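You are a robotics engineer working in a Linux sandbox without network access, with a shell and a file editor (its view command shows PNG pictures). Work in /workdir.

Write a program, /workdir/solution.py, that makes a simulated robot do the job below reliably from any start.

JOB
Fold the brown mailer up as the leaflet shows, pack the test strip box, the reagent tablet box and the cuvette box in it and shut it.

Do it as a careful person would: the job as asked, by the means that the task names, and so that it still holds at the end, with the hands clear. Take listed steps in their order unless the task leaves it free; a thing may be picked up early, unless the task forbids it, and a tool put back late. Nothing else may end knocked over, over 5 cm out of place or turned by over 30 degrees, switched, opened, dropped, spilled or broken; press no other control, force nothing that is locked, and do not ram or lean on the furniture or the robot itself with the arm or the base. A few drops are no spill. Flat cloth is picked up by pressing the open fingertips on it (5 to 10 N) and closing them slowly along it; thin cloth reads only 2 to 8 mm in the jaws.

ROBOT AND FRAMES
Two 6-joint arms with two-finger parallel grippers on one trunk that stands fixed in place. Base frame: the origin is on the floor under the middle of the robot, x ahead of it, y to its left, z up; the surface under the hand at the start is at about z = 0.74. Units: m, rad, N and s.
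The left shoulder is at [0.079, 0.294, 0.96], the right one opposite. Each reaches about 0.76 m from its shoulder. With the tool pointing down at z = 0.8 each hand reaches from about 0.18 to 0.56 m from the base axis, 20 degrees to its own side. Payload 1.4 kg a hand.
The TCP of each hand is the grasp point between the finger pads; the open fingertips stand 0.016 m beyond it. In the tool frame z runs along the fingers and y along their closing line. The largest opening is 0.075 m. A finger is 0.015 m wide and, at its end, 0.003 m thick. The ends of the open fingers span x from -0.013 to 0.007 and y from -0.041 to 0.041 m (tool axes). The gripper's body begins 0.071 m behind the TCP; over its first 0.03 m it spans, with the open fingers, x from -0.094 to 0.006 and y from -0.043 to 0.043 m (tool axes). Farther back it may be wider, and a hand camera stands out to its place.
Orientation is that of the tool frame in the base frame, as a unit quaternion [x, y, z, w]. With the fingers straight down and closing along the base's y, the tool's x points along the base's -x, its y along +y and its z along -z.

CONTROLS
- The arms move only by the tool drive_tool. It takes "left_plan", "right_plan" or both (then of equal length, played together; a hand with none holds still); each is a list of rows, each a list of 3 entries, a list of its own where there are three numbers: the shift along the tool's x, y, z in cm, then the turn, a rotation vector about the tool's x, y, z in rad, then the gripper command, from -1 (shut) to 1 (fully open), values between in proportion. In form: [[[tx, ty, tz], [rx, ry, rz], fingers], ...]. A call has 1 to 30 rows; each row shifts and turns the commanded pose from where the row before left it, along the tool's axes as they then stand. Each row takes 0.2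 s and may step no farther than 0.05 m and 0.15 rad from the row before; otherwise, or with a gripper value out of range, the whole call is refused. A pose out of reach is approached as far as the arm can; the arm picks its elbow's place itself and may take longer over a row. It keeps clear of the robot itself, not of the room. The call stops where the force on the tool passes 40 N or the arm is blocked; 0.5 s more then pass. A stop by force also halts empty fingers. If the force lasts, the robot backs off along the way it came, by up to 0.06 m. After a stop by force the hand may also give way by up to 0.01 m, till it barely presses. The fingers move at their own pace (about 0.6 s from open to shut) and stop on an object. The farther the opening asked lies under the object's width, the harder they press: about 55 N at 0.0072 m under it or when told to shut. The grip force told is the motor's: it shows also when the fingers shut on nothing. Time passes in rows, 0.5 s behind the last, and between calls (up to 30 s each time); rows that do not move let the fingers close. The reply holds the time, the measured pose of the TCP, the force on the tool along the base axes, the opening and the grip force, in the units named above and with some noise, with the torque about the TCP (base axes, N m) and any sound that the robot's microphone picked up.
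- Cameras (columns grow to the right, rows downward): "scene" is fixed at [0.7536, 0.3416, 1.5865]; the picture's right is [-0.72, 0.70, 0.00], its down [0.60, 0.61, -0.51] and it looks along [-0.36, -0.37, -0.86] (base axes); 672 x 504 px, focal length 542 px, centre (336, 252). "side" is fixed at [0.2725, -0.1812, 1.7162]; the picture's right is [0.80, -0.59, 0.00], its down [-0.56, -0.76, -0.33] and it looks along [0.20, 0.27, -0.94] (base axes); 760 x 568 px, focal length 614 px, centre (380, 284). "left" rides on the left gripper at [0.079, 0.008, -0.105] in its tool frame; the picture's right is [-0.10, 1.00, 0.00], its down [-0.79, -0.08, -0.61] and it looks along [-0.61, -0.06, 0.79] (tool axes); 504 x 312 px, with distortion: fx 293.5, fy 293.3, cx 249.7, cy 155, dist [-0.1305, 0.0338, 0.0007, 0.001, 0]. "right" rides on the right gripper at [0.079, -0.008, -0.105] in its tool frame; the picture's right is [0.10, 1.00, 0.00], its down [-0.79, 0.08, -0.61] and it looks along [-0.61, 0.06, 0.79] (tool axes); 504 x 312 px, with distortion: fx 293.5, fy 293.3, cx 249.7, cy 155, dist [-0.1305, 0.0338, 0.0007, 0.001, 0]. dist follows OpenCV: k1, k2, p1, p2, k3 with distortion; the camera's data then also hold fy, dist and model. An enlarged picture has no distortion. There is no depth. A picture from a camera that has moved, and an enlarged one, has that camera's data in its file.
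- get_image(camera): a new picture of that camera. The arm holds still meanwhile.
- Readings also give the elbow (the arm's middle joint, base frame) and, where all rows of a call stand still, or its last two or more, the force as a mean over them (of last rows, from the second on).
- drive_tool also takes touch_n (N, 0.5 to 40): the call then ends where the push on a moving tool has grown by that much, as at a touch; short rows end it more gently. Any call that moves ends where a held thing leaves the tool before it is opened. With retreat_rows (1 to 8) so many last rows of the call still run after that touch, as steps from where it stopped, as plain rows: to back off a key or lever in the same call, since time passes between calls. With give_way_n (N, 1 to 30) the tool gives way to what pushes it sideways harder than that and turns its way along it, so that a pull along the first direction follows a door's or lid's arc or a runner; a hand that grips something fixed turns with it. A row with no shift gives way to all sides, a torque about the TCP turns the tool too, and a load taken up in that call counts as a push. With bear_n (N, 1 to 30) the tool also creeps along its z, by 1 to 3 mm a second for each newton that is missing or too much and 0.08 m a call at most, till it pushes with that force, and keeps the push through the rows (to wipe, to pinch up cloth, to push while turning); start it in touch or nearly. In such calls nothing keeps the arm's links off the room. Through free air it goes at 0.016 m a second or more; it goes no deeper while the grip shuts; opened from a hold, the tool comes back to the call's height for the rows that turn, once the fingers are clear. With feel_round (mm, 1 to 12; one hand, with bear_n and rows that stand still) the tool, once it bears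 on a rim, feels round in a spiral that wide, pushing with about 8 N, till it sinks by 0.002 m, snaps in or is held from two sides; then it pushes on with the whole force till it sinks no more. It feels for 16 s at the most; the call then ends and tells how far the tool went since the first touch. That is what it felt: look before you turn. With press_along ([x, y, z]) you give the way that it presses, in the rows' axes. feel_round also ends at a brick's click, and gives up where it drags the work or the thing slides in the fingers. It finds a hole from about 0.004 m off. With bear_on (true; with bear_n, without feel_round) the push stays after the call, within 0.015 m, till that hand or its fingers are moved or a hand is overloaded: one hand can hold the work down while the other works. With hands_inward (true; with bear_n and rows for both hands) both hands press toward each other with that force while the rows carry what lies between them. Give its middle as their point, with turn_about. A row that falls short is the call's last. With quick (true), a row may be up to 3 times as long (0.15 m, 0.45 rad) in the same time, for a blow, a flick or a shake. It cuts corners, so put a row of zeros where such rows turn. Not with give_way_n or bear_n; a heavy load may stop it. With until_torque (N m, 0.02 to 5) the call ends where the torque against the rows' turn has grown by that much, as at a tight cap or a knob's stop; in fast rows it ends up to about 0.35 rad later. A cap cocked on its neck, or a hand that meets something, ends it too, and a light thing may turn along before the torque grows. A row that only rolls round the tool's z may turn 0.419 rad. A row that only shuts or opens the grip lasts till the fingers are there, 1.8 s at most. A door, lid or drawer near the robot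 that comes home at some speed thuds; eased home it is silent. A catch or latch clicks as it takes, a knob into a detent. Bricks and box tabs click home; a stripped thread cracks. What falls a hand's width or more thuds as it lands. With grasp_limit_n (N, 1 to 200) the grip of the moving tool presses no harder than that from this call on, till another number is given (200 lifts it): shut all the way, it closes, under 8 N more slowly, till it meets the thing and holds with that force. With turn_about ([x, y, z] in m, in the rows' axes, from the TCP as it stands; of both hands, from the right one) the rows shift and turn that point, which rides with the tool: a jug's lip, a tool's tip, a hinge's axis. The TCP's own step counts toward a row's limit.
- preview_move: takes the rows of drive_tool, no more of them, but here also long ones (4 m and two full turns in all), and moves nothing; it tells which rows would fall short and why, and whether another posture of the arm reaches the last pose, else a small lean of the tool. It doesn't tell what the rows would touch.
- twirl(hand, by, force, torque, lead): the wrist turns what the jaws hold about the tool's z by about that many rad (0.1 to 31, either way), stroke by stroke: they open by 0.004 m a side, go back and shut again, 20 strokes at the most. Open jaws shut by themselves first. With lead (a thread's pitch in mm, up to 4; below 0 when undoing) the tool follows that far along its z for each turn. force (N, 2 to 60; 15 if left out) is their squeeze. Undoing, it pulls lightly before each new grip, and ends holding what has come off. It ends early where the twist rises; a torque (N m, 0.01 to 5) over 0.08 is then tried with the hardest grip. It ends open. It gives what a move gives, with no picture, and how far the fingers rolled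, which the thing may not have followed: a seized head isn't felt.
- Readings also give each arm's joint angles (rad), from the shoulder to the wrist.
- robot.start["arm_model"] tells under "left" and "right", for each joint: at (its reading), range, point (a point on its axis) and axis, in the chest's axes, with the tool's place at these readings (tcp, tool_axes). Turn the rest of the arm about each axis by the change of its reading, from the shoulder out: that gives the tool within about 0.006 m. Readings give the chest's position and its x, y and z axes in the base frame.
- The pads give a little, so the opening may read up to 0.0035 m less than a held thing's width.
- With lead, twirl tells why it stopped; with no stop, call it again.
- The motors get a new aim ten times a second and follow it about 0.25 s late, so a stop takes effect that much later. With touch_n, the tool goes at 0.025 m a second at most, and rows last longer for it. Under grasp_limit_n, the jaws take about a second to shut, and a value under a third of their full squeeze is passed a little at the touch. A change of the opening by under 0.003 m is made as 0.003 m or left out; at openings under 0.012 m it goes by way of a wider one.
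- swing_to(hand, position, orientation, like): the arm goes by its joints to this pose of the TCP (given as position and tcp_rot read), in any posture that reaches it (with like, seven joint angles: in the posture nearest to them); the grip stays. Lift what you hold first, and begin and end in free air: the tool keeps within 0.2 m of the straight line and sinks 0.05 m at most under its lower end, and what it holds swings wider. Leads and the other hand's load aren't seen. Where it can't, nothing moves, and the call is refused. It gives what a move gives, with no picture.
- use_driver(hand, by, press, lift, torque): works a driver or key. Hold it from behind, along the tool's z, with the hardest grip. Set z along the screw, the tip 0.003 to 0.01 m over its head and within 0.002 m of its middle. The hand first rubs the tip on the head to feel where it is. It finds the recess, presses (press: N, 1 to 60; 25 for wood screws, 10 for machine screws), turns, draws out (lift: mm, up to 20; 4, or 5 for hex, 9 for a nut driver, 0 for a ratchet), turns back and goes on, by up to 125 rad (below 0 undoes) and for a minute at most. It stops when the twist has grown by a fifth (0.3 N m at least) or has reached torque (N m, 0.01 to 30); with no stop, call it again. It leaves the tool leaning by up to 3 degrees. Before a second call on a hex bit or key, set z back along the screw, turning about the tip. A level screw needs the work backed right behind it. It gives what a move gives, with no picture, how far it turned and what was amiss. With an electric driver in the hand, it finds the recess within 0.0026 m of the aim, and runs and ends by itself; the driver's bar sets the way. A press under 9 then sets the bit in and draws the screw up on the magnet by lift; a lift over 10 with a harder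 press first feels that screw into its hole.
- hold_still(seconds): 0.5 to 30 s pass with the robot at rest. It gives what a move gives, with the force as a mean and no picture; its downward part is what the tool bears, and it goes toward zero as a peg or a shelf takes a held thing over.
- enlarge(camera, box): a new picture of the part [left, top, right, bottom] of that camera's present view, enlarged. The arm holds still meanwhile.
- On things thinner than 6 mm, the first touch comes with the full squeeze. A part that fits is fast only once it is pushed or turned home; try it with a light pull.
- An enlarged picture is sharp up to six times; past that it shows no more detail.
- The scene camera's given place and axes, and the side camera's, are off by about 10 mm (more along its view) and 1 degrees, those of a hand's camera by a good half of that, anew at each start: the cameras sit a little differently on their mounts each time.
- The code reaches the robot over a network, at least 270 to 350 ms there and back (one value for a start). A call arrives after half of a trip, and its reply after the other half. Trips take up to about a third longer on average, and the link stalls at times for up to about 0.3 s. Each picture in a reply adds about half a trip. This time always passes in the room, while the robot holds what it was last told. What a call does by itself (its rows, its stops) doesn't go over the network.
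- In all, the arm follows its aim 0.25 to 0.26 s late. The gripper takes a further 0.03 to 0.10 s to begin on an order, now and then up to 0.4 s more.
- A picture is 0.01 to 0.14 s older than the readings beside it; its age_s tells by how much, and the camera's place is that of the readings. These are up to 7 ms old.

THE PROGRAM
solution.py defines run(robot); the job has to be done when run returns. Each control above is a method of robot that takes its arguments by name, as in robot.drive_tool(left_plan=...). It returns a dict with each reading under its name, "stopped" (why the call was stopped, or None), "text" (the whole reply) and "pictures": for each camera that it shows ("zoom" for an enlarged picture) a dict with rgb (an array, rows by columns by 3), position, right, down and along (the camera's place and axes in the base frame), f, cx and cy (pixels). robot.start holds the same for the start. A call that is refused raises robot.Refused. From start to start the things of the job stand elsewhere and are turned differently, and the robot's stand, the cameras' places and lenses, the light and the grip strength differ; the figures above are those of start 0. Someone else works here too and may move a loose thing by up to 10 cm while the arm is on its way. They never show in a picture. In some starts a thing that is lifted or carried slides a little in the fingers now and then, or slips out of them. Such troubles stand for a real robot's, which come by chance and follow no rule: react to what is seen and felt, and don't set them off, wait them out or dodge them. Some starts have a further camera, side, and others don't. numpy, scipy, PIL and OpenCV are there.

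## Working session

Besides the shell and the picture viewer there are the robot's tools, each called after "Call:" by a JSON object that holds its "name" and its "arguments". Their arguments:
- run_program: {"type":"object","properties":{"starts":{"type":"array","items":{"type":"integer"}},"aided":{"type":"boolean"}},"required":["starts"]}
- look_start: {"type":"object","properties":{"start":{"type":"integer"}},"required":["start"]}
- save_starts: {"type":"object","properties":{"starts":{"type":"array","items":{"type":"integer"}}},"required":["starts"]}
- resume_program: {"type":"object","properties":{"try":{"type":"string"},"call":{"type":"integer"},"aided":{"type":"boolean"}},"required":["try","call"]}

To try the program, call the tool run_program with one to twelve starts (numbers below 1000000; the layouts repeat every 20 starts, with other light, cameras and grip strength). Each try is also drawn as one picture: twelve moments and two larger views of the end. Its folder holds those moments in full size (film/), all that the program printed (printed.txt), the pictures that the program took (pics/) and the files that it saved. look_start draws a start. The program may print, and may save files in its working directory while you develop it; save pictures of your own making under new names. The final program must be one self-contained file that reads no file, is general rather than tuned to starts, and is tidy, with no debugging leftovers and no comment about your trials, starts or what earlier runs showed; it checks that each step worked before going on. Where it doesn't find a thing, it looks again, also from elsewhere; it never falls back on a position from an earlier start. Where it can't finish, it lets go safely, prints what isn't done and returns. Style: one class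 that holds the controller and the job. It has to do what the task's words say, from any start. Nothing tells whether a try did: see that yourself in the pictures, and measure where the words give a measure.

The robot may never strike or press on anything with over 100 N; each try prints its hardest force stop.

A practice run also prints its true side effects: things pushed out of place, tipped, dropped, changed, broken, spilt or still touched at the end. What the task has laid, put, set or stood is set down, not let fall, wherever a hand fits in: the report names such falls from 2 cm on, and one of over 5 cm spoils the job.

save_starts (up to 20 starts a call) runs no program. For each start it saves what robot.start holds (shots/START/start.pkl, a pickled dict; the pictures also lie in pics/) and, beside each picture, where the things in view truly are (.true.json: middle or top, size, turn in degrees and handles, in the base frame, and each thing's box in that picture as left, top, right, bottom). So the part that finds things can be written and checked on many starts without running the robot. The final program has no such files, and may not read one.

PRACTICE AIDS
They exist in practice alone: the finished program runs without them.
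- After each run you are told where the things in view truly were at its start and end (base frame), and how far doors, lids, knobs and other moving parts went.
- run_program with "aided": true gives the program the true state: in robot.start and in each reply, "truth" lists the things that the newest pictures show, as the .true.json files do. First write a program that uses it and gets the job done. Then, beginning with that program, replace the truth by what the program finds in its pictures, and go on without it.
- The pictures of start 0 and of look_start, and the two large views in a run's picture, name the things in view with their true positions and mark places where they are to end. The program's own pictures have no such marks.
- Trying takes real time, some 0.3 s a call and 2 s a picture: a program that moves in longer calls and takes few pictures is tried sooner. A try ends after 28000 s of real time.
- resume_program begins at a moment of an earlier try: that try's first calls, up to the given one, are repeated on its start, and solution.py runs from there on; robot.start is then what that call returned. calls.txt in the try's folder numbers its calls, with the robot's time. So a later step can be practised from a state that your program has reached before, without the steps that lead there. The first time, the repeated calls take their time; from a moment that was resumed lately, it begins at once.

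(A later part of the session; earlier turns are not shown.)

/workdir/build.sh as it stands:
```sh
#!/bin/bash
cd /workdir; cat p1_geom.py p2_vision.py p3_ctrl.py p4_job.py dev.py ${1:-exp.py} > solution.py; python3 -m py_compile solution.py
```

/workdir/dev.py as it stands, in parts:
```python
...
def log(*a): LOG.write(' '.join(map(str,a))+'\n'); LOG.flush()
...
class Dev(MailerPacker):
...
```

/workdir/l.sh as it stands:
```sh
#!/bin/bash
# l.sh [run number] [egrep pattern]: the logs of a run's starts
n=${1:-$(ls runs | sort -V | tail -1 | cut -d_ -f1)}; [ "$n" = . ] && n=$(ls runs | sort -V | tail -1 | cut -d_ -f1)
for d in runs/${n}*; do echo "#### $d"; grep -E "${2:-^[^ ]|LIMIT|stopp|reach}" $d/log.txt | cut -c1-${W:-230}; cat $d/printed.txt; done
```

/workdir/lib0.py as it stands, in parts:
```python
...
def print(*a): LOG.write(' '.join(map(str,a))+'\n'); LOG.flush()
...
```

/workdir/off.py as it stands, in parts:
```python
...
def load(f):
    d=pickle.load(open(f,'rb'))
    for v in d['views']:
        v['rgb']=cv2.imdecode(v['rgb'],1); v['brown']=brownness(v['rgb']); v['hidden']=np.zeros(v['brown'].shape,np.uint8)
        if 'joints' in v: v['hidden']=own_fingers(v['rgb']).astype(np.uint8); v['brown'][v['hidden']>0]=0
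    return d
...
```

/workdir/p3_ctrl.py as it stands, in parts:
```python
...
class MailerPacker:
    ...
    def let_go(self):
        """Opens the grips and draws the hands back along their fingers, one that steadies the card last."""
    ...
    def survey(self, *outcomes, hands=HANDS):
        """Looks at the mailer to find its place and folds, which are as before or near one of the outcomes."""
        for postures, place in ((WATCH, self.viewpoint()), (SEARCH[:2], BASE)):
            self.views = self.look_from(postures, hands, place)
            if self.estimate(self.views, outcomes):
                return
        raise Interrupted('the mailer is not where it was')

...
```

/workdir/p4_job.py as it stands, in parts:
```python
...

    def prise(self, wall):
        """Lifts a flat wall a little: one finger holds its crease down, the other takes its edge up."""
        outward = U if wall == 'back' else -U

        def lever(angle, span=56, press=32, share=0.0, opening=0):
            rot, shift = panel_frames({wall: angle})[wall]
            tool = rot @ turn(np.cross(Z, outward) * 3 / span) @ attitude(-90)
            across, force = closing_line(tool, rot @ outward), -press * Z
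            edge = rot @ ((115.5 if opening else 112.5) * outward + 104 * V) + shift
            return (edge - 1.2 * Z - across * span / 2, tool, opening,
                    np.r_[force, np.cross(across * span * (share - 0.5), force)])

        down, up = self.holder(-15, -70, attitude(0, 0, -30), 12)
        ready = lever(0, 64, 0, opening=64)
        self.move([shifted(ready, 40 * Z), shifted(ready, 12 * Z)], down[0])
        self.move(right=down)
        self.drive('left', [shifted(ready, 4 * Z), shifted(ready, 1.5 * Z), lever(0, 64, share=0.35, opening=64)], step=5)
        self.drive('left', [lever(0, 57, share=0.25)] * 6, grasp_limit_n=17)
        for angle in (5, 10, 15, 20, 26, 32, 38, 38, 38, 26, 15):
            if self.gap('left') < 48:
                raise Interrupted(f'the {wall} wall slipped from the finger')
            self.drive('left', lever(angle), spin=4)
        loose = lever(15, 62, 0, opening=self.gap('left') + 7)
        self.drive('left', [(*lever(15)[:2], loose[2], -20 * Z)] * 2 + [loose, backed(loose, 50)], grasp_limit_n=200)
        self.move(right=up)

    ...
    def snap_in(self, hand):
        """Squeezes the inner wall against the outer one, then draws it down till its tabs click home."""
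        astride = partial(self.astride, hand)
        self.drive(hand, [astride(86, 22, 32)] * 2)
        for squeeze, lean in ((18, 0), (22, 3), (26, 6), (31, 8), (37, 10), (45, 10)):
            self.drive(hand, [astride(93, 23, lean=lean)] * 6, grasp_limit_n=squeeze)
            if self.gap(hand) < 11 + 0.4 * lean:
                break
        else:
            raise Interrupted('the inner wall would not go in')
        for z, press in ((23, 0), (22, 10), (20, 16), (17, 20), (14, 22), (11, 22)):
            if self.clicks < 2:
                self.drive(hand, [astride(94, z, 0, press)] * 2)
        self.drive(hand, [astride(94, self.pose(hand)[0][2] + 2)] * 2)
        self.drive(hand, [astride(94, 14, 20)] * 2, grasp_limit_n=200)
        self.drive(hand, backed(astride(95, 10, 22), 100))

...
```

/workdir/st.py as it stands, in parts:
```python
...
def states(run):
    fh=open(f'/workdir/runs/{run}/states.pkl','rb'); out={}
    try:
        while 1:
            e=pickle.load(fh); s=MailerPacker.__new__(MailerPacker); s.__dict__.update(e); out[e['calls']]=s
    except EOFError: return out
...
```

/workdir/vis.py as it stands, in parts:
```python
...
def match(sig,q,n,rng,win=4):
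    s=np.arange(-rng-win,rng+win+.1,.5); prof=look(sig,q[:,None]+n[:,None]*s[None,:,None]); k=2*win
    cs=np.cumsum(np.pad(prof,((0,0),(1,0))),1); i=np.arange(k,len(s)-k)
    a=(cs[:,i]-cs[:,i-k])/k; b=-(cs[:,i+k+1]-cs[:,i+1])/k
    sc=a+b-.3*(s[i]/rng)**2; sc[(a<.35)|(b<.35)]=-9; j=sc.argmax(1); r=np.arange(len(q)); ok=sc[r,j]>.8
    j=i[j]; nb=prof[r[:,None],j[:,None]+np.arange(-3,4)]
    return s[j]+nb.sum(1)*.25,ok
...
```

```bash
cd /workdir; W=200 ./l.sh 074_start28 . | head -50; echo; grep -A14 '^== 18' runs/074_start46/log.txt | head -0; grep -E 'shut:138|wait' runs/074_start46/log.txt | tail -7 | cut -c1-170
```

```text
#### runs/074_start28
== 0 find the mailer: call 0 t 0 real 0
  #1 get_ready:886 |l [300 200 228] e[ 0.4  0.2 -1.7] F[ 0  1 -1] g75.0 |r [ 299 -197  229] e[-1.2  3.1 -1.2] F[ 0 -1 -1] g75.0 > 
  #5 calibrate:842 |l [-41 129 160] e[-0.8 -0.8 -0.5] F[-1  1  2] g75.0 |r [ -46 -130  160] e[-5.8 -0.2  0.1] F[-3 -3 -1] g75.0 > U=-13 V=-12
  #8 calibrate:842 |l [ -1 168  69] e[-0.9 -1.5 -0.6] F[0 0 2] g75.0 |r [  -2 -167   69] e[-2.1  3.4 -0.6] F[ 0 -1  1] g75.0 > 
  #11 calibrate:842 |l [110 128  60] e[ 0.2 -2.3  0.4] F[ 2 -2  0] g75.0 |r [ 109 -129   62] e[-0.7  0.9  2.5] F[-2  0  0] g75.0 > 
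  #14 calibrate:842 |l [ 31 171  79] e[ 0.7  0.8 -0.8] F[2 1 0] g75.0 |r [  31 -170   80] e[ 0.9 -0.2 -0.1] F[ 1  1 -1] g75.0 > 
  #17 calibrate:842 |l [  0 126  99] e[-0.3  0.9 -0.6] F[2 0 0] g75.0 |r [   0 -126  100] e[ 0.1 -0.7 -0. ] F[-1  0  0] g75.0 > 
  #20 calibrate:842 |l [-51 125  71] e[-0.9  0.4  1.4] F[ 4 -1  0] g75.0 |r [ -49 -125   70] e[ 0.6 -0.3 -0. ] F[0 1 0] g75.0 > 
C cost 2.3 shots 12 coarse [318.  42.  -4.] -> [307.   34.   -4.8] bias [3.  3.  0.2]
  #23 get_ready:888 |l [300 201 230] e[ 0.5  1.1 -0.3] F[0 0 0] g75.0 |r [ 298 -201  232] e[-1.8 -0.7  2. ] F[1 0 0] g75.0 > U=0 V=0
  #26 get_ready:888 |l [400 131 198] e[-0.2  0.8 -2. ] F[-1  0  1] g75.0 |r [ 399 -131  199] e[-1.2 -1.2 -0.9] F[-4 -1  0] g75.0 > 
== 1 make room for folding602.9787860540921: call 28 t 34 real 52
  #29 search:920 |l [-30 158 169] e[-0.1 -1.7 -1.1] F[2 0 1] g75.0 |r [ -30 -161  171] e[-0.2 -1.   0.9] F[3 1 1] g75.0 > 
  #30 search:921 |l [384 250 209] e[-0.8  0.5 -0.8] F[ 2 -1  2] g75.0 |r [ 383 -250  211] e[-1.9  0.3  0.7] F[-2  0 -1] g75.0 > 
  #33 search:921 |l [384 381 208] e[-1.1  1.  -1.5] F[-1  1 -2] g75.0 |r [ 383 -381  210] e[-2.3 -0.6 -0.3] F[0 1 1] g75.0 > 
  #36 search:921 |l [371 498 210] e[ 0.7 -2.2  0.4] F[-2 -1  0] g75.0 |r [ 370 -500  208] e[-0.2  0.3 -2.4] F[-2  1 -1] g75.0 > 
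  #39 search:921 |l [400 401 199] e[ 0.   1.4 -1.1] F[2 1 1] g75.0 |r [ 400 -402  199] e[-0.4 -2.3 -0.8] F[-2  1  0] g75.0 > 
  #42 search:922 |l [-29 160 168] e[ 0.8 -0.1 -2. ] F[5 0 1] g75.0 |r [ -28 -164  173] e[ 1.8 -4.   3.3] F[3 0 1] g75.0 > 
B search {'tsb': (3, [array([250.1, 393.6,   4. ])]), 'rtb': (3, [array([550. , 324.1,  80. ])]), 'cb': (10, [array([ 213.2, -326.8,   59.5])])}
  #43 close_look:912 |l [247 393 120] e[-2.9 -0.7 -1. ] F[0 1 2] g75.0 > 
B #44 tsb
  #45 close_look:912 |l [248 395 120] e[-2.  -0.6 -1.3] F[-1 -2  0] g75.0 > 
B #46 tsb
  #47 close_look:912 |l [679 363  88] e[-0.3  1.6  0.4] F[-5  0  0] g75.0 > 
B #48 tsb 0.53 [768.6 361.7  -3. ] err [518.6 -32.3  -8.2]
  #49 search:920 |l [-31 165 171] e[-0.5  5.1  0.8] F[-4  0 -2] g75.0 |r [ -28 -163  173] e[ 2.1 -3.2  3. ] F[ 0 -1  0] g75.0 > 
  #50 search:921 |l [384 249 209] e[-1.1 -1.2 -1. ] F[ 0  1 -1] g75.0 |r [ 384 -250  209] e[-0.6  0.2 -0.9] F[2 0 0] g75.0 > 
  #53 search:921 |l [384 381 207] e[-1.3  0.8 -2.7] F[ 0  1 -1] g75.0 |r [ 382 -379  210] e[-2.6  1.3  0.3] F[2 1 1] g75.0 > 
  #56 search:921 |l [366 499 210] e[-4.4 -0.6 -0.5] F[-2 -1  0] g75.0 |r [ 369 -500  210] e[-1.1 -0.2 -0.4] F[-2  0  0] g75.0 > 
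  #59 search:921 |l [400 400 200] e[ 0.1  0.1 -0.5] F[1 1 1] g75.0 |r [ 399 -402  199] e[-1.1 -1.6 -0.8] F[ 2 -1  1] g75.0 > 
  #62 search:922 |l [-27 159 171] e[ 3.4 -1.1  0.6] F[2 0 2] g75.0 |r [ -30 -159  173] e[-0.1  1.3  3.3] F[3 2 2] g75.0 > 
B search {'tsb': (3, [array([250.2, 393.1,   5. ])]), 'rtb': (3, [array([549.4, 323.7,  80. ])]), 'cb': (12, [array([ 213., -327.,   59.])])}
  #63 close_look:912 |l [245 390 123] e[-4.8 -2.9  2. ] F[-2  0  1] g75.0 > 
B #64 tsb
  #65 close_look:912 |l [245 394 122] e[-4.5 -2.1  0.6] F[-1  0  1] g75.0 > 
B #66 tsb
  #67 close_look:912 |l [680 363  84] e[-0.7  0.9 -3.1] F[-9 -1  1] g75.0 > 
B #68 tsb 0.53 [766.7 361.3  -3. ] err [516.8 -32.7  -8.2]
  #69 search:920 |l [-29 160 170] e[ 0.6 -0.1 -0.2] F[-4  0 -1] g75.0 |r [ -31 -159  173] e[-0.5  1.3  2.9] F[2 1 1] g75.0 > 
  #70 search:921 |l [384 250 209] e[-0.6  0.5 -0.7] F[2 0 0] g75.0 |r [ 383 -251  211] e[-2.3 -0.5  0.9] F[1 2 0] g75.0 > 
  #73 search:921 |l [383 383 210] e[-2.2  2.9  0.4] F[-2  0 -1] g75.0 |r [ 387 -379  211] e[2.4 1.5 0.9] F[ 0  0 -1] g75.0 > 
  #76 search:921 |l [368 499 209] e[-2.4 -1.4 -1. ] F[-2  0 -1] g75.0 |r [ 371 -499  211] e[1.2 0.7 1.1] F[-1 -1  1] g75.0 > 
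  #79 search:921 |l [400 402 200] e[-0.3  1.7  0.2] F[3 2 1] g75.0 |r [ 400 -402  200] e[-0.3 -2.1  0.4] F[ 4 -1  2] g75.0 > 
  #82 search:922 |l [-31 159 169] e[-0.6 -1.3 -0.8] F[1 1 1] g75.0 |r [ -29 -159  170] e[ 0.8  1.1 -0.3] F[3 2 2] g75.0 > 
B search {'tsb': (3, [array([249.9, 393.2,   5. ])]), 'rtb': (3, [array([549.9, 323.9,  81. ])]), 'cb': (15, [array([ 213.3, -327.1,   59. ])])}
X FAILED make room for folding Trouble('the test strip box was not found')

  #539 shut:1381 |r [-52  15  72] e[-1.1 -7.9 -0.4] F[-1 -2 14] g55.9 > front=90 flap=104
  #540 shut:1384 |r [-55  14  61] e[ 0.7 -0.5 -0.5] F[1 1 3] g56.5 > lid=79 flap=99
  #541 shut:1384 |r [-56  14  56] e[-0.  -0.5 -0.9] F[ 0 -1  2] g56.5 > lid=84 flap=96
  #542 shut:1384 |r [-56  14  53] e[ 0.  -0.6 -0.8] F[3 1 3] g56.5 > lid=86 flap=93
  #543 wait > U=-20
  #544 shut:1387 |l [ 85 216  99] e[-4.9 -3.7 -0.6] F[ 6  2 -2] g0.0 |r [ -85 -104  155] e[1.1 1.  1. ] F[2 2 0] g56.3 > 
  #545 wait > 
```

```bash
cd /workdir; sed -n '/^== 2 /,$p' runs/074_start49/log.txt | grep -v survey | cut -c1-175 | head -62; grep '^C' runs/074_start49/log.txt
```

```text
== 2 prise the back wall up: call 67 t 107 real 153
  #68 drag:1057 |l [375 125   0] e[-4.5  4.7 -1.6] F[-4  4 10] g0.0 |r [ 374 -125    0] e[-5.  -5.4 -1.6] F[-5  0  9] g0.0 > U=24 V=-16 TH=5
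  #69 drag:1059 |l [379 119  50] e[-0.4 -1.3 -1.9] F[ 0  0 -3] g0.0 |r [ 378 -121   51] e[-1.2 -0.5 -1. ] F[ 2  0 -3] g0.0 > 
S #78 [293.5   4.6  -1.3] err [-0.8 -0.   0.5] 
  #79 prise:1086 |l [ 84 103  15] e[ 0.1 -1.4  2.2] F[-2  0  2] g63.9 |r [-15 -96  47] e[ 0.1 -0.7  1.7] F[-1  0  2] g0.0 > 
  #80 prise:1087 |r [-15 -74   0] e[-0.5 -3.6 -2.1] F[ 0 -1 11] g0.0 > 
  #81 prise:1088 |l [ 82 102  -4] e[-1.3 -2.  -4.1] F[ 0 -2 23] g63.5 > 
  #82 prise:1089 |l [ 84 103  -4] e[-0.2 -1.3 -4.1] F[ 2 -1 23] g58.0 > 
  #83 prise:1093 |l [ 83 101  -1] e[-1.4 -2.8 -4.1] F[ 1 -1 26] g58.0 > back=5
  #84 prise:1093 |l [ 81 102   1] e[-2.8 -2.3 -4.7] F[ 2  0 24] g57.7 > back=10
  #85 prise:1093 |l [ 69 103   1] e[-14.9  -1.   -7.6] F[-1 -1 22] g26.4 > back=0
X let_go Interrupted('the back wall slipped from the finger')
  #86 let_go:744 |l [351 108  98] e[ 0.8 -0.1 -1.1] F[ 1  0 -1] g56.4 > 
  #87 let_go:744 |r [ 274 -117   87] e[-1.  -0.1 -0.1] F[ 1  1 -2] g0.0 > 
S #96 [294.5   4.8  -1.7] err [ 0.1 -0.8  0.1] 
  #97 prise:1086 |l [ 84 102  13] e[ 0.6 -1.8  1. ] F[-2  1  3] g63.9 |r [-15 -95  46] e[-0.1  0.2  1.1] F[0 0 0] g0.0 > 
  #98 prise:1087 |r [-16 -73   0] e[-1.  -2.7 -2.1] F[0 3 9] g0.0 > 
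  #99 prise:1088 |l [ 83 102  -4] e[-0.3 -2.3 -4.4] F[ 2 -1 24] g63.9 > 
  #100 prise:1089 |l [ 84 102  -4] e[ 0.3 -1.8 -4.1] F[ 0  0 22] g57.3 > 
  #101 prise:1093 |l [ 83 101  -2] e[-1.3 -2.9 -4.5] F[ 2 -1 25] g57.0 > back=4
  #102 prise:1093 |l [ 82 101   1] e[-1.6 -3.4 -4.4] F[ 3 -2 23] g57.0 > back=9
  #103 prise:1093 |l [ 80 102   3] e[-3.3 -2.  -5.4] F[ 3 -1 24] g56.7 > back=14
  #104 prise:1093 |l [ 64 102   0] e[-18.4  -2.  -10.3] F[ 0 -3 17] g13.3 > back=0 U=2
X let_go Interrupted('the back wall slipped from the finger')
  #105 let_go:744 |l [341 109  98] e[ 0.7  1.2 -0.1] F[ 2 -1 -2] g55.5 > 
  #106 let_go:744 |r [ 274 -116   87] e[-0.6  0.6  0.4] F[ 1  1 -1] g0.0 > 
S #115 [295.7   5.1  -2.5] err [-0.6 -0.4  0.3] 
  #116 prise:1086 |l [ 84 102  14] e[ 0.9 -1.6  1.5] F[ 1 -1  2] g63.5 |r [-15 -96  49] e[-0.5 -0.9  3.4] F[-1 -1  1] g0.0 > 
  #117 prise:1087 |r [-16 -75   0] e[-1.5 -4.8 -1.8] F[ 2  0 11] g0.0 > 
  #118 prise:1088 |l [ 83 101  -4] e[-0.9 -3.1 -4.2] F[ 2 -1 24] g63.5 > 
  #119 prise:1089 |l [ 84 101  -4] e[ 0.3 -3.4 -4.2] F[ 2 -1 24] g59.5 > 
  #120 prise:1093 |l [ 84 100  -1] e[-0.6 -3.7 -4.2] F[ 2 -2 24] g59.2 > back=5
  #121 prise:1093 |l [ 76 101   0] e[-7.7 -2.7 -5.4] F[-1  1 23] g43.1 > back=0
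X let_go Interrupted('the back wall slipped from the finger')
  #122 let_go:744 |l [370 105  99] e[ 2.2  0.1 -0.6] F[ 4 -3 -1] g55.8 > 
  #123 let_go:744 |r [ 272 -116   88] e[-0.9  0.5 -0. ] F[ 0  0 -1] g0.0 > 
S #132 [296.    4.9  -2.7] err [-0.3 -0.6  0.1] 
  #133 prise:1086 |l [ 84 103  13] e[ 0.8 -1.   0.8] F[-2  1  1] g63.9 |r [-13 -95  48] e[ 1.5 -0.1  3. ] F[ 0 -1  2] g0.0 > 
  #134 prise:1087 |r [-16 -76   0] e[-0.8 -5.7 -1.6] F[-1 -2  7] g0.0 > 
  #135 prise:1088 |l [ 84 102  -4] e[ 0.1 -2.1 -4.4] F[-3  1 26] g63.5 > 
  #136 prise:1089 |l [ 83 102  -4] e[-0.5 -1.7 -4.5] F[ 2 -1 26] g58.0 > 
  #137 prise:1093 |l [ 83 101  -2] e[-1.6 -3.2 -4.5] F[ 2 -1 24] g57.7 > back=4
  #138 prise:1093 |l [ 82 101   1] e[-2.  -3.2 -4.3] F[ 4 -1 23] g57.7 > back=9
  #139 prise:1093 |l [ 80 102   3] e[-3.9 -2.4 -5.1] F[ 2 -1 22] g55.2 > back=0
  #140 prise:1093 |l [ 71 103   3] e[-11.6  -1.4  -8.2] F[ 0  0 23] g34.7 > 
X let_go Interrupted('the back wall slipped from the finger')
  #141 let_go:744 |l [351 108  99] e[ 3.6  1.  -0.2] F[ 1  0 -1] g55.8 > 
  #142 let_go:744 |r [ 274 -116   89] e[0.4 0.8 0.7] F[ 0  1 -3] g0.0 > 
S #151 [296.6   5.5  -2.9] err [ 0.3 -0.1 -0.2] 
  #152 prise:1086 |l [ 84 101  15] e[ 0.1 -3.3  2.6] F[0 0 1] g63.9 |r [-14 -95  48] e[1.1 0.1 2.8] F[0 0 1] g0.0 > 
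  #153 prise:1087 |r [-16 -74   0] e[-0.8 -3.5 -1.8] F[ 2 -1  8] g0.0 > 
  #154 prise:1088 |l [ 82 101  -4] e[-2.  -2.5 -4.5] F[-1  1 24] g63.5 > 
  #155 prise:1089 |l [ 84 103  -4] e[-0.4 -1.5 -4.6] F[ 0 -1 25] g57.0 > 
  #156 prise:1093 |l [ 83 101  -2] e[-1.9 -3.  -4.7] F[ 2 -1 26] g56.7 > back=4
  #157 prise:1093 |l [ 82 101   1] e[-2.4 -3.2 -4.6] F[ 2 -1 24] g56.4 > back=9
  #158 prise:1093 |l [ 80 101   3] e[-3.9 -2.5 -4.9] F[ 1  0 23] g54.2 > back=0
  #159 prise:1093 |l [ 72 103   3] e[-11.1  -1.2  -8.2] F[ 0 -1 22] g33.5 > 
X let_go Interrupted('the back wall slipped from the finger')
  #160 let_go:744 |l [351 106  99] e[ 2.2 -0.5 -0.7] F[ 0  0 -2] g55.8 > 
  #161 let_go:744 |r [ 275 -116   87] e[ 0.2 -0.3 -0.4] F[ 0  1 -3] g0.0 > 
S #170 [296.9   5.5  -3.3] err [-0.4 -0.  -0.5] 
X FAILED prise the back wall up Trouble('the back wall slipped from the finger')
C cost 2.0 shots 12 coarse [276.  18.  -4.] -> [271.3  24.6  -6.8] bias [-1.7  4.6  0.2]
```

```bash
cd /workdir; cat st.py; cat > t3.py <<'E'
import pickle,glob,re,sys
import numpy as np
from st import *
for d in sorted(glob.glob('runs/074_*')+glob.glob('runs/070_*')):
    L=open(d+'/log.txt').read().split('\n'); S={}
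    fh=open(d+'/states.pkl','rb')
    try:
        while 1:
            e=pickle.load(fh); S[e['calls']]=e
    except EOFError: pass
    out=[];
    for l in L:
        m=re.match(r'  #(\d+) prise:(\d+) \|l',l)
        if m:
            e=S[int(m[1])]; r=e['reading']; t=e['truth']; w='back' if e['next']==2 else 'front'
            a=t[f'brown mailer {w} wall']['now']
            if 'g6' in l.split('|')[1] and '|r' in l: out.append(f'\n   {w}:')
            elif r['left_finger_gap']<.062 : out.append(f"{a:.0f}/{r['left_grasp_force']:.0f}/{r['left_finger_gap']*1000:.1f}")
    print(d,*out)
E
python3 t3.py
```

```text
import pickle
for f in ('p1_geom','p2_vision'): exec(open('/workdir/'+f+'.py').read())
exec(open('/workdir/p3_ctrl.py').read()+open('/workdir/p4_job.py').read())
np.set_printoptions(precision=1,suppress=True,linewidth=220)
def states(run):
    fh=open(f'/workdir/runs/{run}/states.pkl','rb'); out={}
    try:
        while 1:
            e=pickle.load(fh); s=MailerPacker.__new__(MailerPacker); s.__dict__.update(e); out[e['calls']]=s
    except EOFError: return out
def tpos(s,name):
    rot,o=frame_of(s.place); return rot.T@(np.array(s.truth[name]['centre'])*1000+[*s.bias[:2],0]-o)
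runs/070_start10 
   back: 0/14/58.3 5/14/58.1 9/14/58.1 15/14/57.9 19/14/54.3 25/15/54.1 31/14/54.1 36/14/53.9 36/14/53.9 36/15/53.9 25/15/54.1 14/15/54.1 14/0/61.2 
   front: 0/13/55.7 4/15/54.3 8/15/54.3 13/14/54.3 18/14/54.3 24/14/54.3 30/14/54.3 10/0/15.4
runs/070_start19 
   back: 0/15/59.3 4/15/58.9 10/14/58.9 15/16/58.5 20/14/58.1 25/16/54.2 31/15/54.2 37/15/54.2 37/15/54.2 37/15/54.2 26/14/54.2 15/16/54.2 15/0/61.2 
   front: 0/16/53.0 4/16/53.0 9/16/53.0 14/16/53.0 19/15/53.0 25/15/53.0 31/15/53.0 38/15/53.0 38/16/53.0 38/15/53.0 26/15/53.0 15/15/53.0 13/0/60.1
runs/070_start2 
   back: 0/15/60.2 5/14/59.8 10/16/59.5 15/14/59.2 20/15/58.9 26/11/54.7 31/15/54.4 37/14/54.4 37/14/54.4 37/14/54.4 26/14/54.4 15/14/54.4 15/0/61.4 
   front: 0/14/58.2 4/14/58.2 10/15/58.2 15/14/57.9 20/14/57.6 25/15/54.7 31/14/54.4 37/14/54.4 37/14/54.4 37/14/54.4 26/14/54.4 15/14/54.4 15/0/61.4
runs/070_start8
runs/074_start28
runs/074_start33 
   back: 0/13/56.6 4/13/56.6 9/11/56.3 14/11/56.3 19/14/54.1 24/14/54.1 30/14/54.1 36/13/54.1 36/13/54.1 36/13/54.1 25/14/54.1 14/14/54.1 14/0/61.1 
   front: 0/13/57.9 4/13/57.6 9/12/57.6 14/10/57.3 19/12/56.0 25/17/54.1 30/16/54.1 36/16/54.1 36/16/54.1 36/16/54.1 25/16/54.1 14/17/54.1 14/0/61.1
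runs/074_start35 
   back: 0/11/59.5 5/16/59.1 10/15/58.9 14/15/58.8 20/13/58.7 26/12/58.3 30/16/54.4 36/15/54.3 36/15/54.3 36/15/54.3 24/16/54.4 14/15/54.4 14/0/61.3 
   front: 0/14/59.4 4/12/59.2 9/11/59.1 14/10/58.9 20/13/58.0 26/12/57.8 32/10/57.4 36/16/54.1 36/16/54.1 36/16/54.1 24/16/54.1 13/16/54.1 13/0/61.2
runs/074_start39 
   back: 0/14/61.0 4/16/60.7 9/16/60.7 15/14/60.5 20/9/56.4 25/14/54.2 31/14/54.2 36/13/54.2 36/13/54.2 36/13/54.2 25/14/54.2 14/14/54.2 14/0/61.2 
   front: 0/16/52.8 5/16/52.8 10/16/52.8 14/15/52.8 19/15/52.8 21/15/52.6 3/0/23.3 
   front: 4/16/53.3 8/15/53.3 13/16/53.3 18/15/52.8 23/14/52.8 29/14/52.8 35/14/52.8 41/14/52.8 41/14/52.8 41/14/52.8 29/14/52.8 18/14/52.8 14/0/59.8
runs/074_start46 
   back: 0/14/57.5 5/14/57.3 10/15/57.1 15/14/56.9 19/14/54.2 25/14/54.2 30/14/54.2 36/14/54.2 36/14/54.0 36/14/54.0 25/14/54.2 14/14/54.2 14/0/61.1 
   front: 0/15/59.6 4/14/59.6 9/13/59.4 14/14/58.2 19/13/57.5 5/0/46.2 
   front: 5/14/58.2 10/15/58.0 14/14/57.8 7/0/50.0 7/0/33.0 
   front: 7/14/58.8 12/13/58.8 17/15/58.4 22/14/58.2 26/15/55.9 32/15/55.9 38/15/55.9 44/15/55.9 44/15/55.9 44/15/55.9 32/15/55.9 22/14/55.9
runs/074_start47 
   back: 0/16/58.0 5/15/57.7 10/14/57.7 15/16/57.5 19/15/54.3 25/14/54.1 31/14/54.1 37/14/54.1 37/14/54.1 37/14/54.1 25/14/54.3 15/15/54.3 14/0/61.2 
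   front: -0/14/56.6 4/14/56.6 9/14/56.6 14/14/56.6 19/14/56.6 25/13/56.4 31/14/56.4 37/13/56.4 37/14/56.4 37/14/56.4 26/14/56.4 15/13/56.4
runs/074_start49 
   back: 0/13/58.0 5/12/58.0 10/11/57.7 0/0/26.4 
   back: -0/10/57.3 4/16/57.0 9/15/57.0 14/14/56.7 0/0/13.3 
   back: 0/10/59.5 5/17/59.2 0/0/43.1 
   back: 0/14/58.0 4/13/57.7 9/11/57.7 0/0/55.2 0/0/34.7 
   back: 0/12/57.0 4/12/56.7 9/11/56.4 0/0/54.2 0/0/33.5
runs/074_start50 
   back: 0/14/57.7 4/15/57.4 10/14/57.4 14/14/57.1 19/13/54.3 25/14/54.3 30/14/54.3 36/15/54.3 36/14/54.3 36/14/54.3 25/15/54.3 14/15/54.3 15/0/61.3 
   front: 0/14/58.2 4/15/58.0 8/14/58.0 14/14/57.7 18/14/54.3 24/15/54.3 30/15/54.3 36/14/54.3 36/15/54.3 36/14/54.3 24/15/54.3 14/15/54.3 14/0/61.3
```

```bash
cd /workdir; python3 - <<'E'
s=open('p4_job.py').read()
s=s.replace("def prise(self, wall):","def prise(self, wall, squeeze=17, angles=(5, 10, 15, 20, 26, 32, 38, 38, 38, 26, 15)):")
s=s.replace("* 6, grasp_limit_n=17)\n        for angle in (5, 10, 15, 20, 26, 32, 38, 38, 38, 26, 15):","* 6, grasp_limit_n=squeeze)\n        for angle in angles:")
open('p4_job.py','w').write(s)
E
cat > exp.py <<'E'
def run(robot):
    s=Dev(robot,('074_start49',78)); s.BLIND=True
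    for q in (21,25,30,17,21,25,30,21,25,30):
        s.survey(); log('== squeeze',q, s.folds['back'])
        try: s.prise('back',q,(5,10,15,15,15,8,1))
        except Interrupted: s.let_go()
E
cat > pr.py <<'E'
import pickle,glob,re,sys
for d in sorted(glob.glob(f'runs/{sys.argv[1]}*')):
    L=open(d+'/log.txt').read().split('\n'); S={}
    fh=open(d+'/states.pkl','rb')
    try:
        while 1:
            e=pickle.load(fh); S[e['calls']]=e
    except EOFError: pass
    out=[]
    for l in L:
        if l.startswith('== sq'): out.append('\n '+l[3:16])
        m=re.match(r'  #(\d+) prise:(\d+) \|l',l)
        if m:
            e=S[int(m[1])]; r=e['reading']; t=e['truth']; w='back' if e['next']==2 else 'front'
            a=t[f'brown mailer {w} wall']['now']
            if 'g6' in l.split('|')[1] and '|r' in l: out.append(f'\n   {w}:')
            elif r['left_finger_gap']<.062 : out.append(f"{a:.0f}/{r['left_grasp_force']:.0f}/{r['left_finger_gap']*1000:.1f}")
    print(d,*out)
E
./build.sh
```

```text
(no output)
```

Call:
{"name": "resume_program", "arguments": {"try": "074_start49", "call": 78, "aided": true}}

```text
start 49: the program ran to its end; ended at 315 s after 117 calls; force stops 0; side effects: none; picture: runs/075_start49/film.png
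truly, at the start (base frame, m): brown mailer middle [0.273, 0.02, 0.741], turned -97.0 degrees; test strip box middle [0.279, 0.321, 0.748], turned -31.0 degrees; brown mailer inside top [0.277, 0.02, 0.743], turned -97.0 degrees; reagent tablet box middle [0.435, 0.203, 0.749], turned -56.0 degrees; cuvette box middle [0.478, -0.273, 0.748], turned -140.0 degrees; brown mailer right back ear middle [0.341, -0.108, 0.741], turned to 0.0 degrees (shut 90.0, open 0.0); brown mailer right outer wall middle [0.257, -0.108, 0.741], turned to -0.0 degrees (shut 90.0, open 0.0); brown mailer left back ear middle [0.37, 0.128, 0.741], turned to 0.0 degrees (shut 90.0, open 0.0); brown mailer left inner wall middle [0.297, 0.215, 0.741], turned to 0.0 degrees (shut 90.0, open 0.0); brown mailer right wall top middle [0.253, -0.142, 0.741], turned to 0.0 degrees (shut 90.0, open 0.0); brown mailer back wall middle [0.357, 0.01, 0.741], turned to -0.0 degrees (shut 90.0, open 0.0); brown mailer left wall top middle [0.293, 0.182, 0.741], turned to 0.0 degrees (shut 90.0, open 0.0); brown mailer right lid wing middle [0.426, -0.109, 0.741], turned to 0.0 degrees (shut 90.0, open 0.0); brown mailer left outer wall middle [0.289, 0.148, 0.741], turned to -0.0 degrees (shut 90.0, open 0.0); brown mailer right inner wall middle [0.249, -0.175, 0.741], turned to 0.0 degrees (shut 90.0, open 0.0); brown mailer left lid wing middle [0.453, 0.108, 0.741], turned to 0.0 degrees (shut 90.0, open 0.0)
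truly, at the end (base frame, m): brown mailer middle [0.297, 0.001, 0.742], turned -93.0 degrees; test strip box middle [0.386, 0.422, 0.748], turned -90.0 degrees; brown mailer inside top [0.301, 0.001, 0.743], turned -93.0 degrees; reagent tablet box middle [0.496, 0.424, 0.749], turned -90.0 degrees; cuvette box middle [0.381, -0.437, 0.748], turned -90.0 degrees; brown mailer right outer wall middle [0.291, -0.128, 0.742], turned to 0.1 degrees (shut 90.0, open 0.0); brown mailer left back ear middle [0.387, 0.115, 0.741], turned to -0.0 degrees (shut 90.0, open 0.0); brown mailer right wall top middle [0.289, -0.161, 0.742], turned to -0.0 degrees (shut 90.0, open 0.0); brown mailer right front ear middle [0.208, -0.113, 0.742], turned to 0.0 degrees (shut 90.0, open 0.0); brown mailer left outer wall middle [0.304, 0.13, 0.742], turned to -0.0 degrees (shut 90.0, open 0.0); brown mailer right inner wall middle [0.287, -0.195, 0.742], turned to -0.0 degrees (shut 90.0, open 0.0); brown mailer left wall top middle [0.306, 0.164, 0.742], turned to 0.3 degrees (shut 90.0, open 0.0); brown mailer right back ear middle [0.374, -0.122, 0.742], turned to 0.1 degrees (shut 90.0, open 0.0); brown mailer left lid wing middle [0.471, 0.101, 0.742], turned to -0.0 degrees (shut 90.0, open 0.0); brown mailer back wall middle [0.382, -0.003, 0.741], turned to 0.0 degrees (shut 90.0, open 0.0); brown mailer left inner wall middle [0.308, 0.197, 0.742], turned to 0.0 degrees (shut 90.0, open 0.0)
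truly, parts that move: brown mailer right back ear turns from 90 (shut) to 0 (open) degrees: 0 at the start, 0 to 0.1 on the way, 0.1 at the end; brown mailer right outer wall turns from 90 (shut) to 0 (open) degrees: -0 at the start, -0 to 0.1 on the way, 0.1 at the end; brown mailer left back ear turns from 90 (shut) to 0 (open) degrees: 0 at the start, -1.3 to 1.3 on the way, -0 at the end; brown mailer left inner wall turns from 90 (shut) to 0 (open) degrees: 0 at the start, 0 to 0 on the way, 0 at the end; brown mailer right wall top turns from 90 (shut) to 0 (open) degrees: 0 at the start, 0 to 0 on the way, -0 at the end; brown mailer back wall turns from 90 (shut) to 0 (open) degrees: -0 at the start, -0 to 14.6 on the way, 0 at the end; brown mailer left wall top turns from 90 (shut) to 0 (open) degrees: 0 at the start, 0 to 0.3 on the way, 0.3 at the end; brown mailer right lid wing turns from 90 (shut) to 0 (open) degrees: 0 at the start, 0 to 0 on the way, 0 at the end
```

```bash
cd /workdir; python3 pr.py 075; cat runs/075*/printed.txt; sed -n '/^== 11 /,$p' runs/074_start35/log.txt | grep -v survey: | cut -c1-200 | head -60
```

```text
runs/075_start49 
 squeeze 21 -0 
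   back: 0/17/55.8 5/16/55.8 10/17/55.5 14/16/55.5 14/17/55.5 14/17/55.5 7/17/55.5 1/17/55.5 
 squeeze 25 0. 
   back: 0/22/55.5 4/21/54.2 8/21/54.2 13/20/54.2 13/20/54.2 13/20/54.2 7/20/54.2 -0/21/54.2 0/0/61.4 
 squeeze 30 0. 
   back: 0/27/56.4 4/26/56.1 9/27/56.1 14/27/56.1 14/27/56.1 14/26/56.1 8/27/56.1 1/26/56.4 
 squeeze 17 0. 
   back: 0/14/56.7 5/12/56.4 9/12/56.4 0/0/21.7 
 squeeze 21 0. 
   back: 0/17/57.7 5/17/57.7 10/17/57.3 15/12/56.1 14/17/54.2 14/17/54.2 7/17/54.2 0/17/54.2 0/0/61.1 
 squeeze 25 0. 
   back: 0/22/56.4 4/21/56.4 9/20/56.4 14/20/56.4 14/21/56.4 14/21/56.4 8/21/56.4 1/21/56.4 
 squeeze 30 0. 
   back: 1/21/48.7 5/26/47.1 
 squeeze 21 0. 
   back: 0/16/57.3 5/17/56.4 10/17/56.1 0/0/49.9 0/0/25.7 
 squeeze 25 0. 
   back: 0/22/53.6 5/22/53.6 10/22/53.6 14/22/53.6 14/22/53.6 14/22/53.3 8/22/53.3 1/22/53.3 0/0/60.5 
 squeeze 30 0. 
   back: 0/26/53.6 5/26/53.3 9/25/53.3 14/28/53.3 14/28/53.3 14/27/53.3 8/27/53.3 1/27/53.0 0/0/60.1
== 11 roll the left wall: call 310 t 584 real 896
  #311 front_wall_held:1189 |r [-56 -58  35] e[0.8 0.3 1.1] F[-2 -2  2] g36.0 > 
  #312 front_wall_held:1190 |r [-55 -58  34] e[1.2 0.2 0.7] F[ 1  1 -1] g2.5 > 
  #313 front_wall_held:1193 |r [-55 -60  33] e[-0.2 -2.4 -0.9] F[-1  2  9] g2.5 > front=88
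S #319 [387.    2.3   1.5] err [-0.1 -0.6 -0.8] rbe=83(86) back=80 lid=7 rfe=90 lfe=90 front=88 lbe=85 lw=9(12)
  #320 nudge_back_wall:1248 |l [94 78 41] e[ 2.  -1.8  3. ] F[0 1 1] g0.0 > 
  #321 nudge_back_wall:1249 |l [56 80 43] e[-3.9  0.3  2.7] F[ 4  1 -2] g0.0 > back=93
  #322 nudge_back_wall:1250 |l [ 84 170  61] e[ 3.7 -0.1  0.9] F[-4 -1  1] g0.0 > back=88
  #323 roll_over:1264 |l [  0 249  10] e[ 5.5 -0.6 -0.7] F[0 0 2] g0.0 |r [-52 -63  50] e[ 1.2 -1.5  1.4] F[ 0  0 -2] g2.5 > ro=3 back=86 front=86 floor=7 V=-1
  #324 roll_over:1268 |l [ -1 205   9] e[ 5.2  0.4 -0.2] F[-2 -2  2] g0.0 > 
  #325 roll_over:1269 |r [-54 -63  33] e[-0.9 -5.1 -1. ] F[ 0  0 14] g2.5 > ro=1 lt=4 li=4 lo=8 front=90 floor=0 V=-3
  #326 roll_over:1270 |l [ -4 119  82] e[ 1.6 -2.1  3.8] F[ 1  1 -2] g60.9 > lt=7 li=6 lo=82 lbe=87
  #327 roll_over:1272 |l [-8 84 74] e[-1.8 -1.1  1.7] F[ 0  2 -1] g60.9 > lt=25 li=14 lo=90 lbe=91
  #328 roll_over:1272 |l [-7 78 52] e[-1.5  2.3 -1.5] F[-2  1  2] g53.1 > lt=67 li=33 lo=89 lbe=94
  #329 roll_over:1272 |l [-7 84 26] e[-0.8  6.4 -1.7] F[0 0 3] g48.1 > back=77 lt=59 li=88 lbe=91
  #330 roll_over:1272 |l [-7 84 19] e[-0.5  5.2 -1.2] F[0 0 2] g45.3 > lt=57 li=96 lbe=89
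  #331 snap_in:1277 |l [-5 80 22] e[ 0.9 -6.  -0.5] F[ 0 -2  0] g32.5 > lt=55 li=98
  #332 snap_in:1279 |l [-4 86 23] e[ 1.8 -6.7 -0.1] F[-1 -3 -2] g19.1 > lt=52 li=113
  #333 snap_in:1279 |l [-5 89 23] e[ 1.1 -4.   0.4] F[-2 -2 -2] g13.0 > li=120
  #334 snap_in:1279 |l [-5 90 23] e[ 1.1 -2.6  0.4] F[ 1 -6 -1] g11.2 > li=123 lo=90
  #335 snap_in:1286 |l [-6 92 24] e[ 0.2 -2.5  0.5] F[ 0  1 -2] g8.5 > lt=56
  #336 snap_in:1286 |l [-7 92 22] e[-1.  -1.8 -0.4] F[ 0 -2 10] g8.5 > 
  #337 snap_in:1286 |l [-8 93 20] e[-1.8 -1.   0.2] F[-4 -1 21] g8.5 > lt=58 li=122
  #338 snap_in:1286 |l [-10  95  16] e[-4.1  0.6 -0.7] F[-4  0 26] g8.5 > 
  #339 snap_in:1286 |l [-12  96  14] e[-6.   2.1  0.1] F[-4 -1 31] g8.5 > lt=59 li=120
  #342 snap_in:1286 |l [-5 92 22] e[ 1.3 -2.  11.1] F[-1 -1  2] g8.5 > 
X let_go Interrupted('stopped in row 2 (left hand): the force on the tool passed its limit at 42 N (the readings are from after the stop); the commanded pose is now the measured one')
  #343 let_go:744 |l [331  95 108] e[-1.6  0.6 -1.8] F[ 0  0 -3] g55.6 > lt=34 li=72 lo=52 lbe=84 V=-1
  #344 let_go:744 |r [ 337 -118  112] e[-1.2  0.2 -2.3] F[ 0  0 -1] g26.6 > front=86
S #353 [388.2  -0.4   1.6] err [ 0.1 -1.2 -0.7] rbe=83(86) back=77(80) lid=7 lt=34(42) li=72(65) rfe=90 lo=52 lfe=90 front=86 lbe=84(88) lw=9
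  #354 front_wall_held:1189 |r [-58 -58  34] e[-1.7  0.1  0.8] F[-3 -3  2] g36.0 > back=80
  #355 front_wall_held:1190 |r [-57 -58  34] e[-1.1 -0.2  0.2] F[ 0 -1 -1] g2.4 > 
  #356 front_wall_held:1193 |r [-57 -61  31] e[-1.5 -2.5 -2. ] F[-1  1 18] g2.4 > front=87
S #362 [389.2   0.2   1.7] err [ 1.  -1.7 -0.6] rbe=83(86) back=80 lid=7 lt=34(42) li=72(65) rfe=90 lo=52 lfe=90 front=87 lbe=84(88) lw=9
  #363 nudge_back_wall:1248 |l [94 80 38] e[ 2.  -0.1 -0.1] F[0 2 1] g0.0 > lid=6 V=2
  #364 nudge_back_wall:1249 |l [57 80 41] e[-3.2 -0.3  0.8] F[0 1 2] g0.0 > back=91 front=89 lbe=87 lw=5
  #365 nudge_back_wall:1250 |l [ 80 171  61] e[-0.1  1.2  0.5] F[-6 -2  1] g0.0 > back=88 front=87 lbe=85 lw=8
  #366 roll_over:1267 |l [ -7 251  13] e[-0.6  1.1  1.7] F[-2 -2  3] g0.0 > 
  #367 roll_over:1268 |l [ -5 207   9] e[0.6 2.5 0.4] F[ 1  2 -2] g0.0 > 
  #368 roll_over:1269 |r [-54 -61  32] e[-0.8 -3.1 -1.9] F[-2  1 14] g2.4 > front=90
  #369 roll_over:1270 |l [ -8 118  80] e[-2.5 -2.8  2.2] F[ 1  0 -2] g61.1 > lo=57
  #370 roll_over:1272 |l [-10  86  70] e[-4.4  0.9 -3. ] F[-1  2 -1] g61.1 > lo=86 lbe=89
  #371 roll_over:1272 |l [-15  84  46] e[-8.6  8.1 -7.6] F[-2  3  1] g53.1 > lt=39 li=82 lo=76 lbe=87
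  #372 roll_over:1272 |l [-13  87  24] e[-6.6  9.3 -4. ] F[-2  0  1] g48.3 > back=89 lt=42 li=105 lo=87 lbe=89
  #373 roll_over:1272 |l [-13  89  19] e[-6.6 10.4 -1.4] F[-2  2  2] g45.3 > lt=48
  #374 snap_in:1277 |l [-9 86 22] e[-3.1 -0.1 -0.4] F[ 1 -2  0] g32.4 > li=106
  #375 snap_in:1279 |l [-7 95 23] e[-1.3  1.7  0.4] F[ 1 -3  0] g10.3 > lt=55 li=123 lo=90
  #376 snap_in:1286 |l [-7 95 23] e[-1.4  1.3 -0.3] F[ 2 -2  0] g8.5 > lt=58
  #377 snap_in:1286 |l [-9 95 22] e[-3.2  0.8 -0.3] F[ 2 -1  8] g8.5 > li=121
  #378 snap_in:1286 |l [-9 96 20] e[-3.4  2.1  0.4] F[-1  1 17] g8.5 > lt=59
  #379 snap_in:1286 |l [-12  98  17] e[-5.9  3.5 -0.4] F[-3  1 26] g8.5 > li=119
  #380 snap_in:1286 |l [-13 100  14] e[-7.1  5.5  0. ] F[-7  2 32] g8.5 > lt=61
  #383 snap_in:1286 |l [-6 96 21] e[0.3 1.9 9.8] F[-2  0  3] g8.7 > lt=65 li=115
X let_go Interrupted('stopped in row 2 (left hand): the force on the tool passed its limit at 40 N (the readings are from after the stop); the commanded pose is now the measured one')
  #384 let_go:744 |l [331  93 107] e[-2.5 -0.3 -1.4] F[ 0  0 -2] g55.9 > back=88 lt=35 li=72 lo=52 lfe=88
  #385 let_go:744 |r [ 340 -119  115] e[-1.1 -0.4  0.4] F[ 4  2 -1] g26.4 > front=86 lbe=85
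S #394 [390.    1.6   2. ] err [-0.1 -0.2 -0.4] rbe=83(86) back=88 lid=6 lt=35(53) li=72(57) rfe=90 lo=52 lfe=88 front=86 lbe=85 lw=8(12)
  #395 front_wall_held:1189 |r [-57 -59  33] e[-0.5 -1.  -0.4] F[-2 -1  2] g35.8 > 
  #396 front_wall_held:1190 |r [-56 -59  32] e[-0.3 -1.2 -1.2] F[1 0 0] g2.2 > 
  #397 front_wall_held:1193 |r [-57 -62  30] e[-1.9 -3.7 -3.1] F[-2  1 11] g2.2 > front=87
```

```bash
cd /workdir; cat > ro.py <<'E'
import pickle,glob,re,sys
for d in sorted(glob.glob(f'runs/{sys.argv[1]}*')):
    L=open(d+'/log.txt').read().split('\n'); S={}
    fh=open(d+'/states.pkl','rb')
    try:
        while 1:
            e=pickle.load(fh); S[e['calls']]=e
    except EOFError: pass
    out=[];prev=''
    for l in L:
        m=re.match(r'  #(\d+) (roll_over|snap_in|seat):(\d+) ',l)
        if m and int(m[1]) in S:
            e=S[int(m[1])]; r=e['reading']; t=e['truth']; h='left' if e['next']==11 else 'right'
            g=lambda n:t['brown mailer '+n]['now']
            if g(h+' outer wall')<50 : prev=''; continue
            if m[2]!=prev: out.append(f"\n  {h[0]} {m[2][:4]} #{m[1]}")
            prev=m[2]
            if m[2]=='roll_over': out.append(f"{g(h+' wall top'):.0f}/{g(h+' inner wall'):.0f}(b{g('back wall'):.0f} f{g('front wall'):.0f})")
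            else: out.append(f"{g(h+' wall top'):.0f}/{g(h+' inner wall'):.0f},{r[h+'_wrist_force'][2]:.0f},{r[h+'_grasp_force']:.0f}"+'*'*r['text'].count('click'))
    print(d,*out)
E
python3 ro.py 074
```

```text
runs/074_start28
runs/074_start33 
  l roll #276 7/6(b86 f91) 31/13(b86 f91) 87/12(b86 f91) 98/48(b86 f91) 98/54(b86 f91) 
  l snap #281 97/55,-1,1 95/67,-1,13 83/84,-2,18 72/101,4,22 71/109,4,22 72/108,18,22 80/100,21,23** 80/100,-0,23 80/99,1,0 80/99,-0,0 
  r roll #313 7/6(b88 f91) 33/13(b88 f91) 91/11(b88 f90) 98/48(b88 f90) 98/53(b88 f90) 
  r snap #318 98/55,1,2 96/65,-2,12 86/80,-3,17 74/98,2,23 70/106,4,29 74/106,1,28 74/106,13,28 75/105,21,28 79/101,26,29 80/100,31,28** 81/99,25,28 81/98,3,0 81/98,-1,0
runs/074_start35 
  l roll #326 7/6(b85 f91) 25/14(b85 f91) 67/33(b85 f91) 59/88(b77 f91) 57/96(b77 f91) 
  l snap #331 55/98,0,1 52/113,-2,13 52/120,-2,11 53/123,-1,30 56/123,-2,30 57/122,10,28 58/122,21,28 59/121,26,28 59/120,31,28 60/119,2,28 
  l roll #366 34/72(b87 f88) 34/72(b87 f88) 34/72(b86 f90) 34/72(b86 f90) 33/72(b86 f90) 39/82(b86 f90) 42/105(b89 f90) 48/106(b89 f90) 
  l snap #374 48/106,-0,1 55/123,0,7 58/121,0,24 59/121,8,24 59/120,17,23 60/119,26,24 61/119,32,24 65/115,3,24 
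  l roll #407 35/72(b88 f87) 35/72(b88 f87) 35/72(b86 f91) 35/72(b86 f91) 34/72(b86 f91) 40/81(b86 f91) 43/103(b89 f91) 48/104(b88 f91) 
  l snap #415 47/108,-0,1 57/123,4,24 58/121,-1,22 59/120,9,23 60/120,20,23 60/119,25,23 61/118,32,23 65/115,36,24 66/114,18,24 57/111,1,0 35/73,-2,0
runs/074_start39 
  l roll #317 7/6(b84 f90) 28/14(b84 f90) 83/12(b84 f90) 89/57(b84 f90) 90/62(b84 f90) 
  l snap #322 90/61,-0,1 87/78,4,15 73/99,3,20 70/108,2,25 70/110,-1,26 70/110,12,26 72/108,25,26 81/100,27,27** 81/100,10,27 80/99,1,0 80/99,-2,0 
  r roll #355 7/6(b88 f91) 35/13(b88 f91) 88/11(b88 f91) 99/42(b88 f91) 99/47(b88 f91) 
  r snap #360 99/53,-2,1 94/67,-1,15 84/83,2,19 73/99,4,23 70/108,3,30 73/108,2,31 73/108,9,31 73/107,21,31 74/106,26,31 80/100,33,31** 80/100,14,32 80/99,0,0 80/99,-3,0
runs/074_start46 
  l roll #314 7/6(b84 f91) 27/14(b84 f91) 86/12(b84 f91) 91/53(b84 f91) 92/58(b84 f91) 
  l snap #319 91/59,-0,1 90/74,0,14 80/89,2,18 71/104,3,23 70/110,1,26 71/110,8,26 71/109,19,26 75/105,25,27 80/100,28,27** 80/100,10,27 80/99,2,0 80/99,-0,0 
  r roll #353 7/6(b88 f91) 35/13(b88 f91) 86/12(b88 f91) 99/44(b88 f90) 99/50(b88 f90) 
  r snap #358 98/53,0,1 96/65,0,14 84/82,2,18 73/100,4,23 70/110,2,24 71/109,18,24 74/106,23,24 81/99,27,24** 81/99,13,25 81/98,0,0 81/98,-2,0
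runs/074_start47 
  l roll #293 7/6(b84 f90) 31/14(b84 f90) 83/12(b84 f90) 90/50(b84 f90) 91/54(b84 f90) 
  l snap #298 92/59,-1,2 86/79,-1,14 74/97,2,21 70/108,2,25 71/109,1,26 71/109,10,26 71/109,21,26 78/102,25,26 80/100,29,27** 80/100,10,26 80/99,1,0 80/99,-2,0 
  r roll #332 7/6(b88 f91) 35/13(b88 f91) 96/11(b88 f91) 99/50(b88 f91) 99/55(b88 f91) 
  r snap #337 98/56,-2,0 96/66,0,15 78/92,1,19 70/108,1,22 74/106,1,26 74/106,10,26 76/105,22,26 81/99,25,26** 81/99,23,27 81/98,1,0 81/98,-3,0
runs/074_start49
runs/074_start50 
  l roll #281 7/6(b84 f90) 30/14(b84 f90) 86/12(b84 f90) 92/50(b84 f90) 92/57(b84 f90) 
  l snap #286 91/60,-0,1 90/74,-2,14 74/99,4,19 70/108,1,24 71/109,-1,23 71/109,8,23 75/105,20,24 81/99,26,24** 81/99,2,24 81/98,1,0 81/98,-3,0 
  r roll #319 7/6(b88 f91) 27/14(b88 f91) 89/11(b88 f91) 98/49(b88 f90) 98/55(b88 f90) 
  r snap #324 98/55,1,0 95/66,-0,14 82/86,-1,19 72/102,2,22 71/110,1,24 71/109,15,24 77/103,21,24 81/100,26,24** 81/100,7,24 81/98,1,0 81/98,-2,0
```

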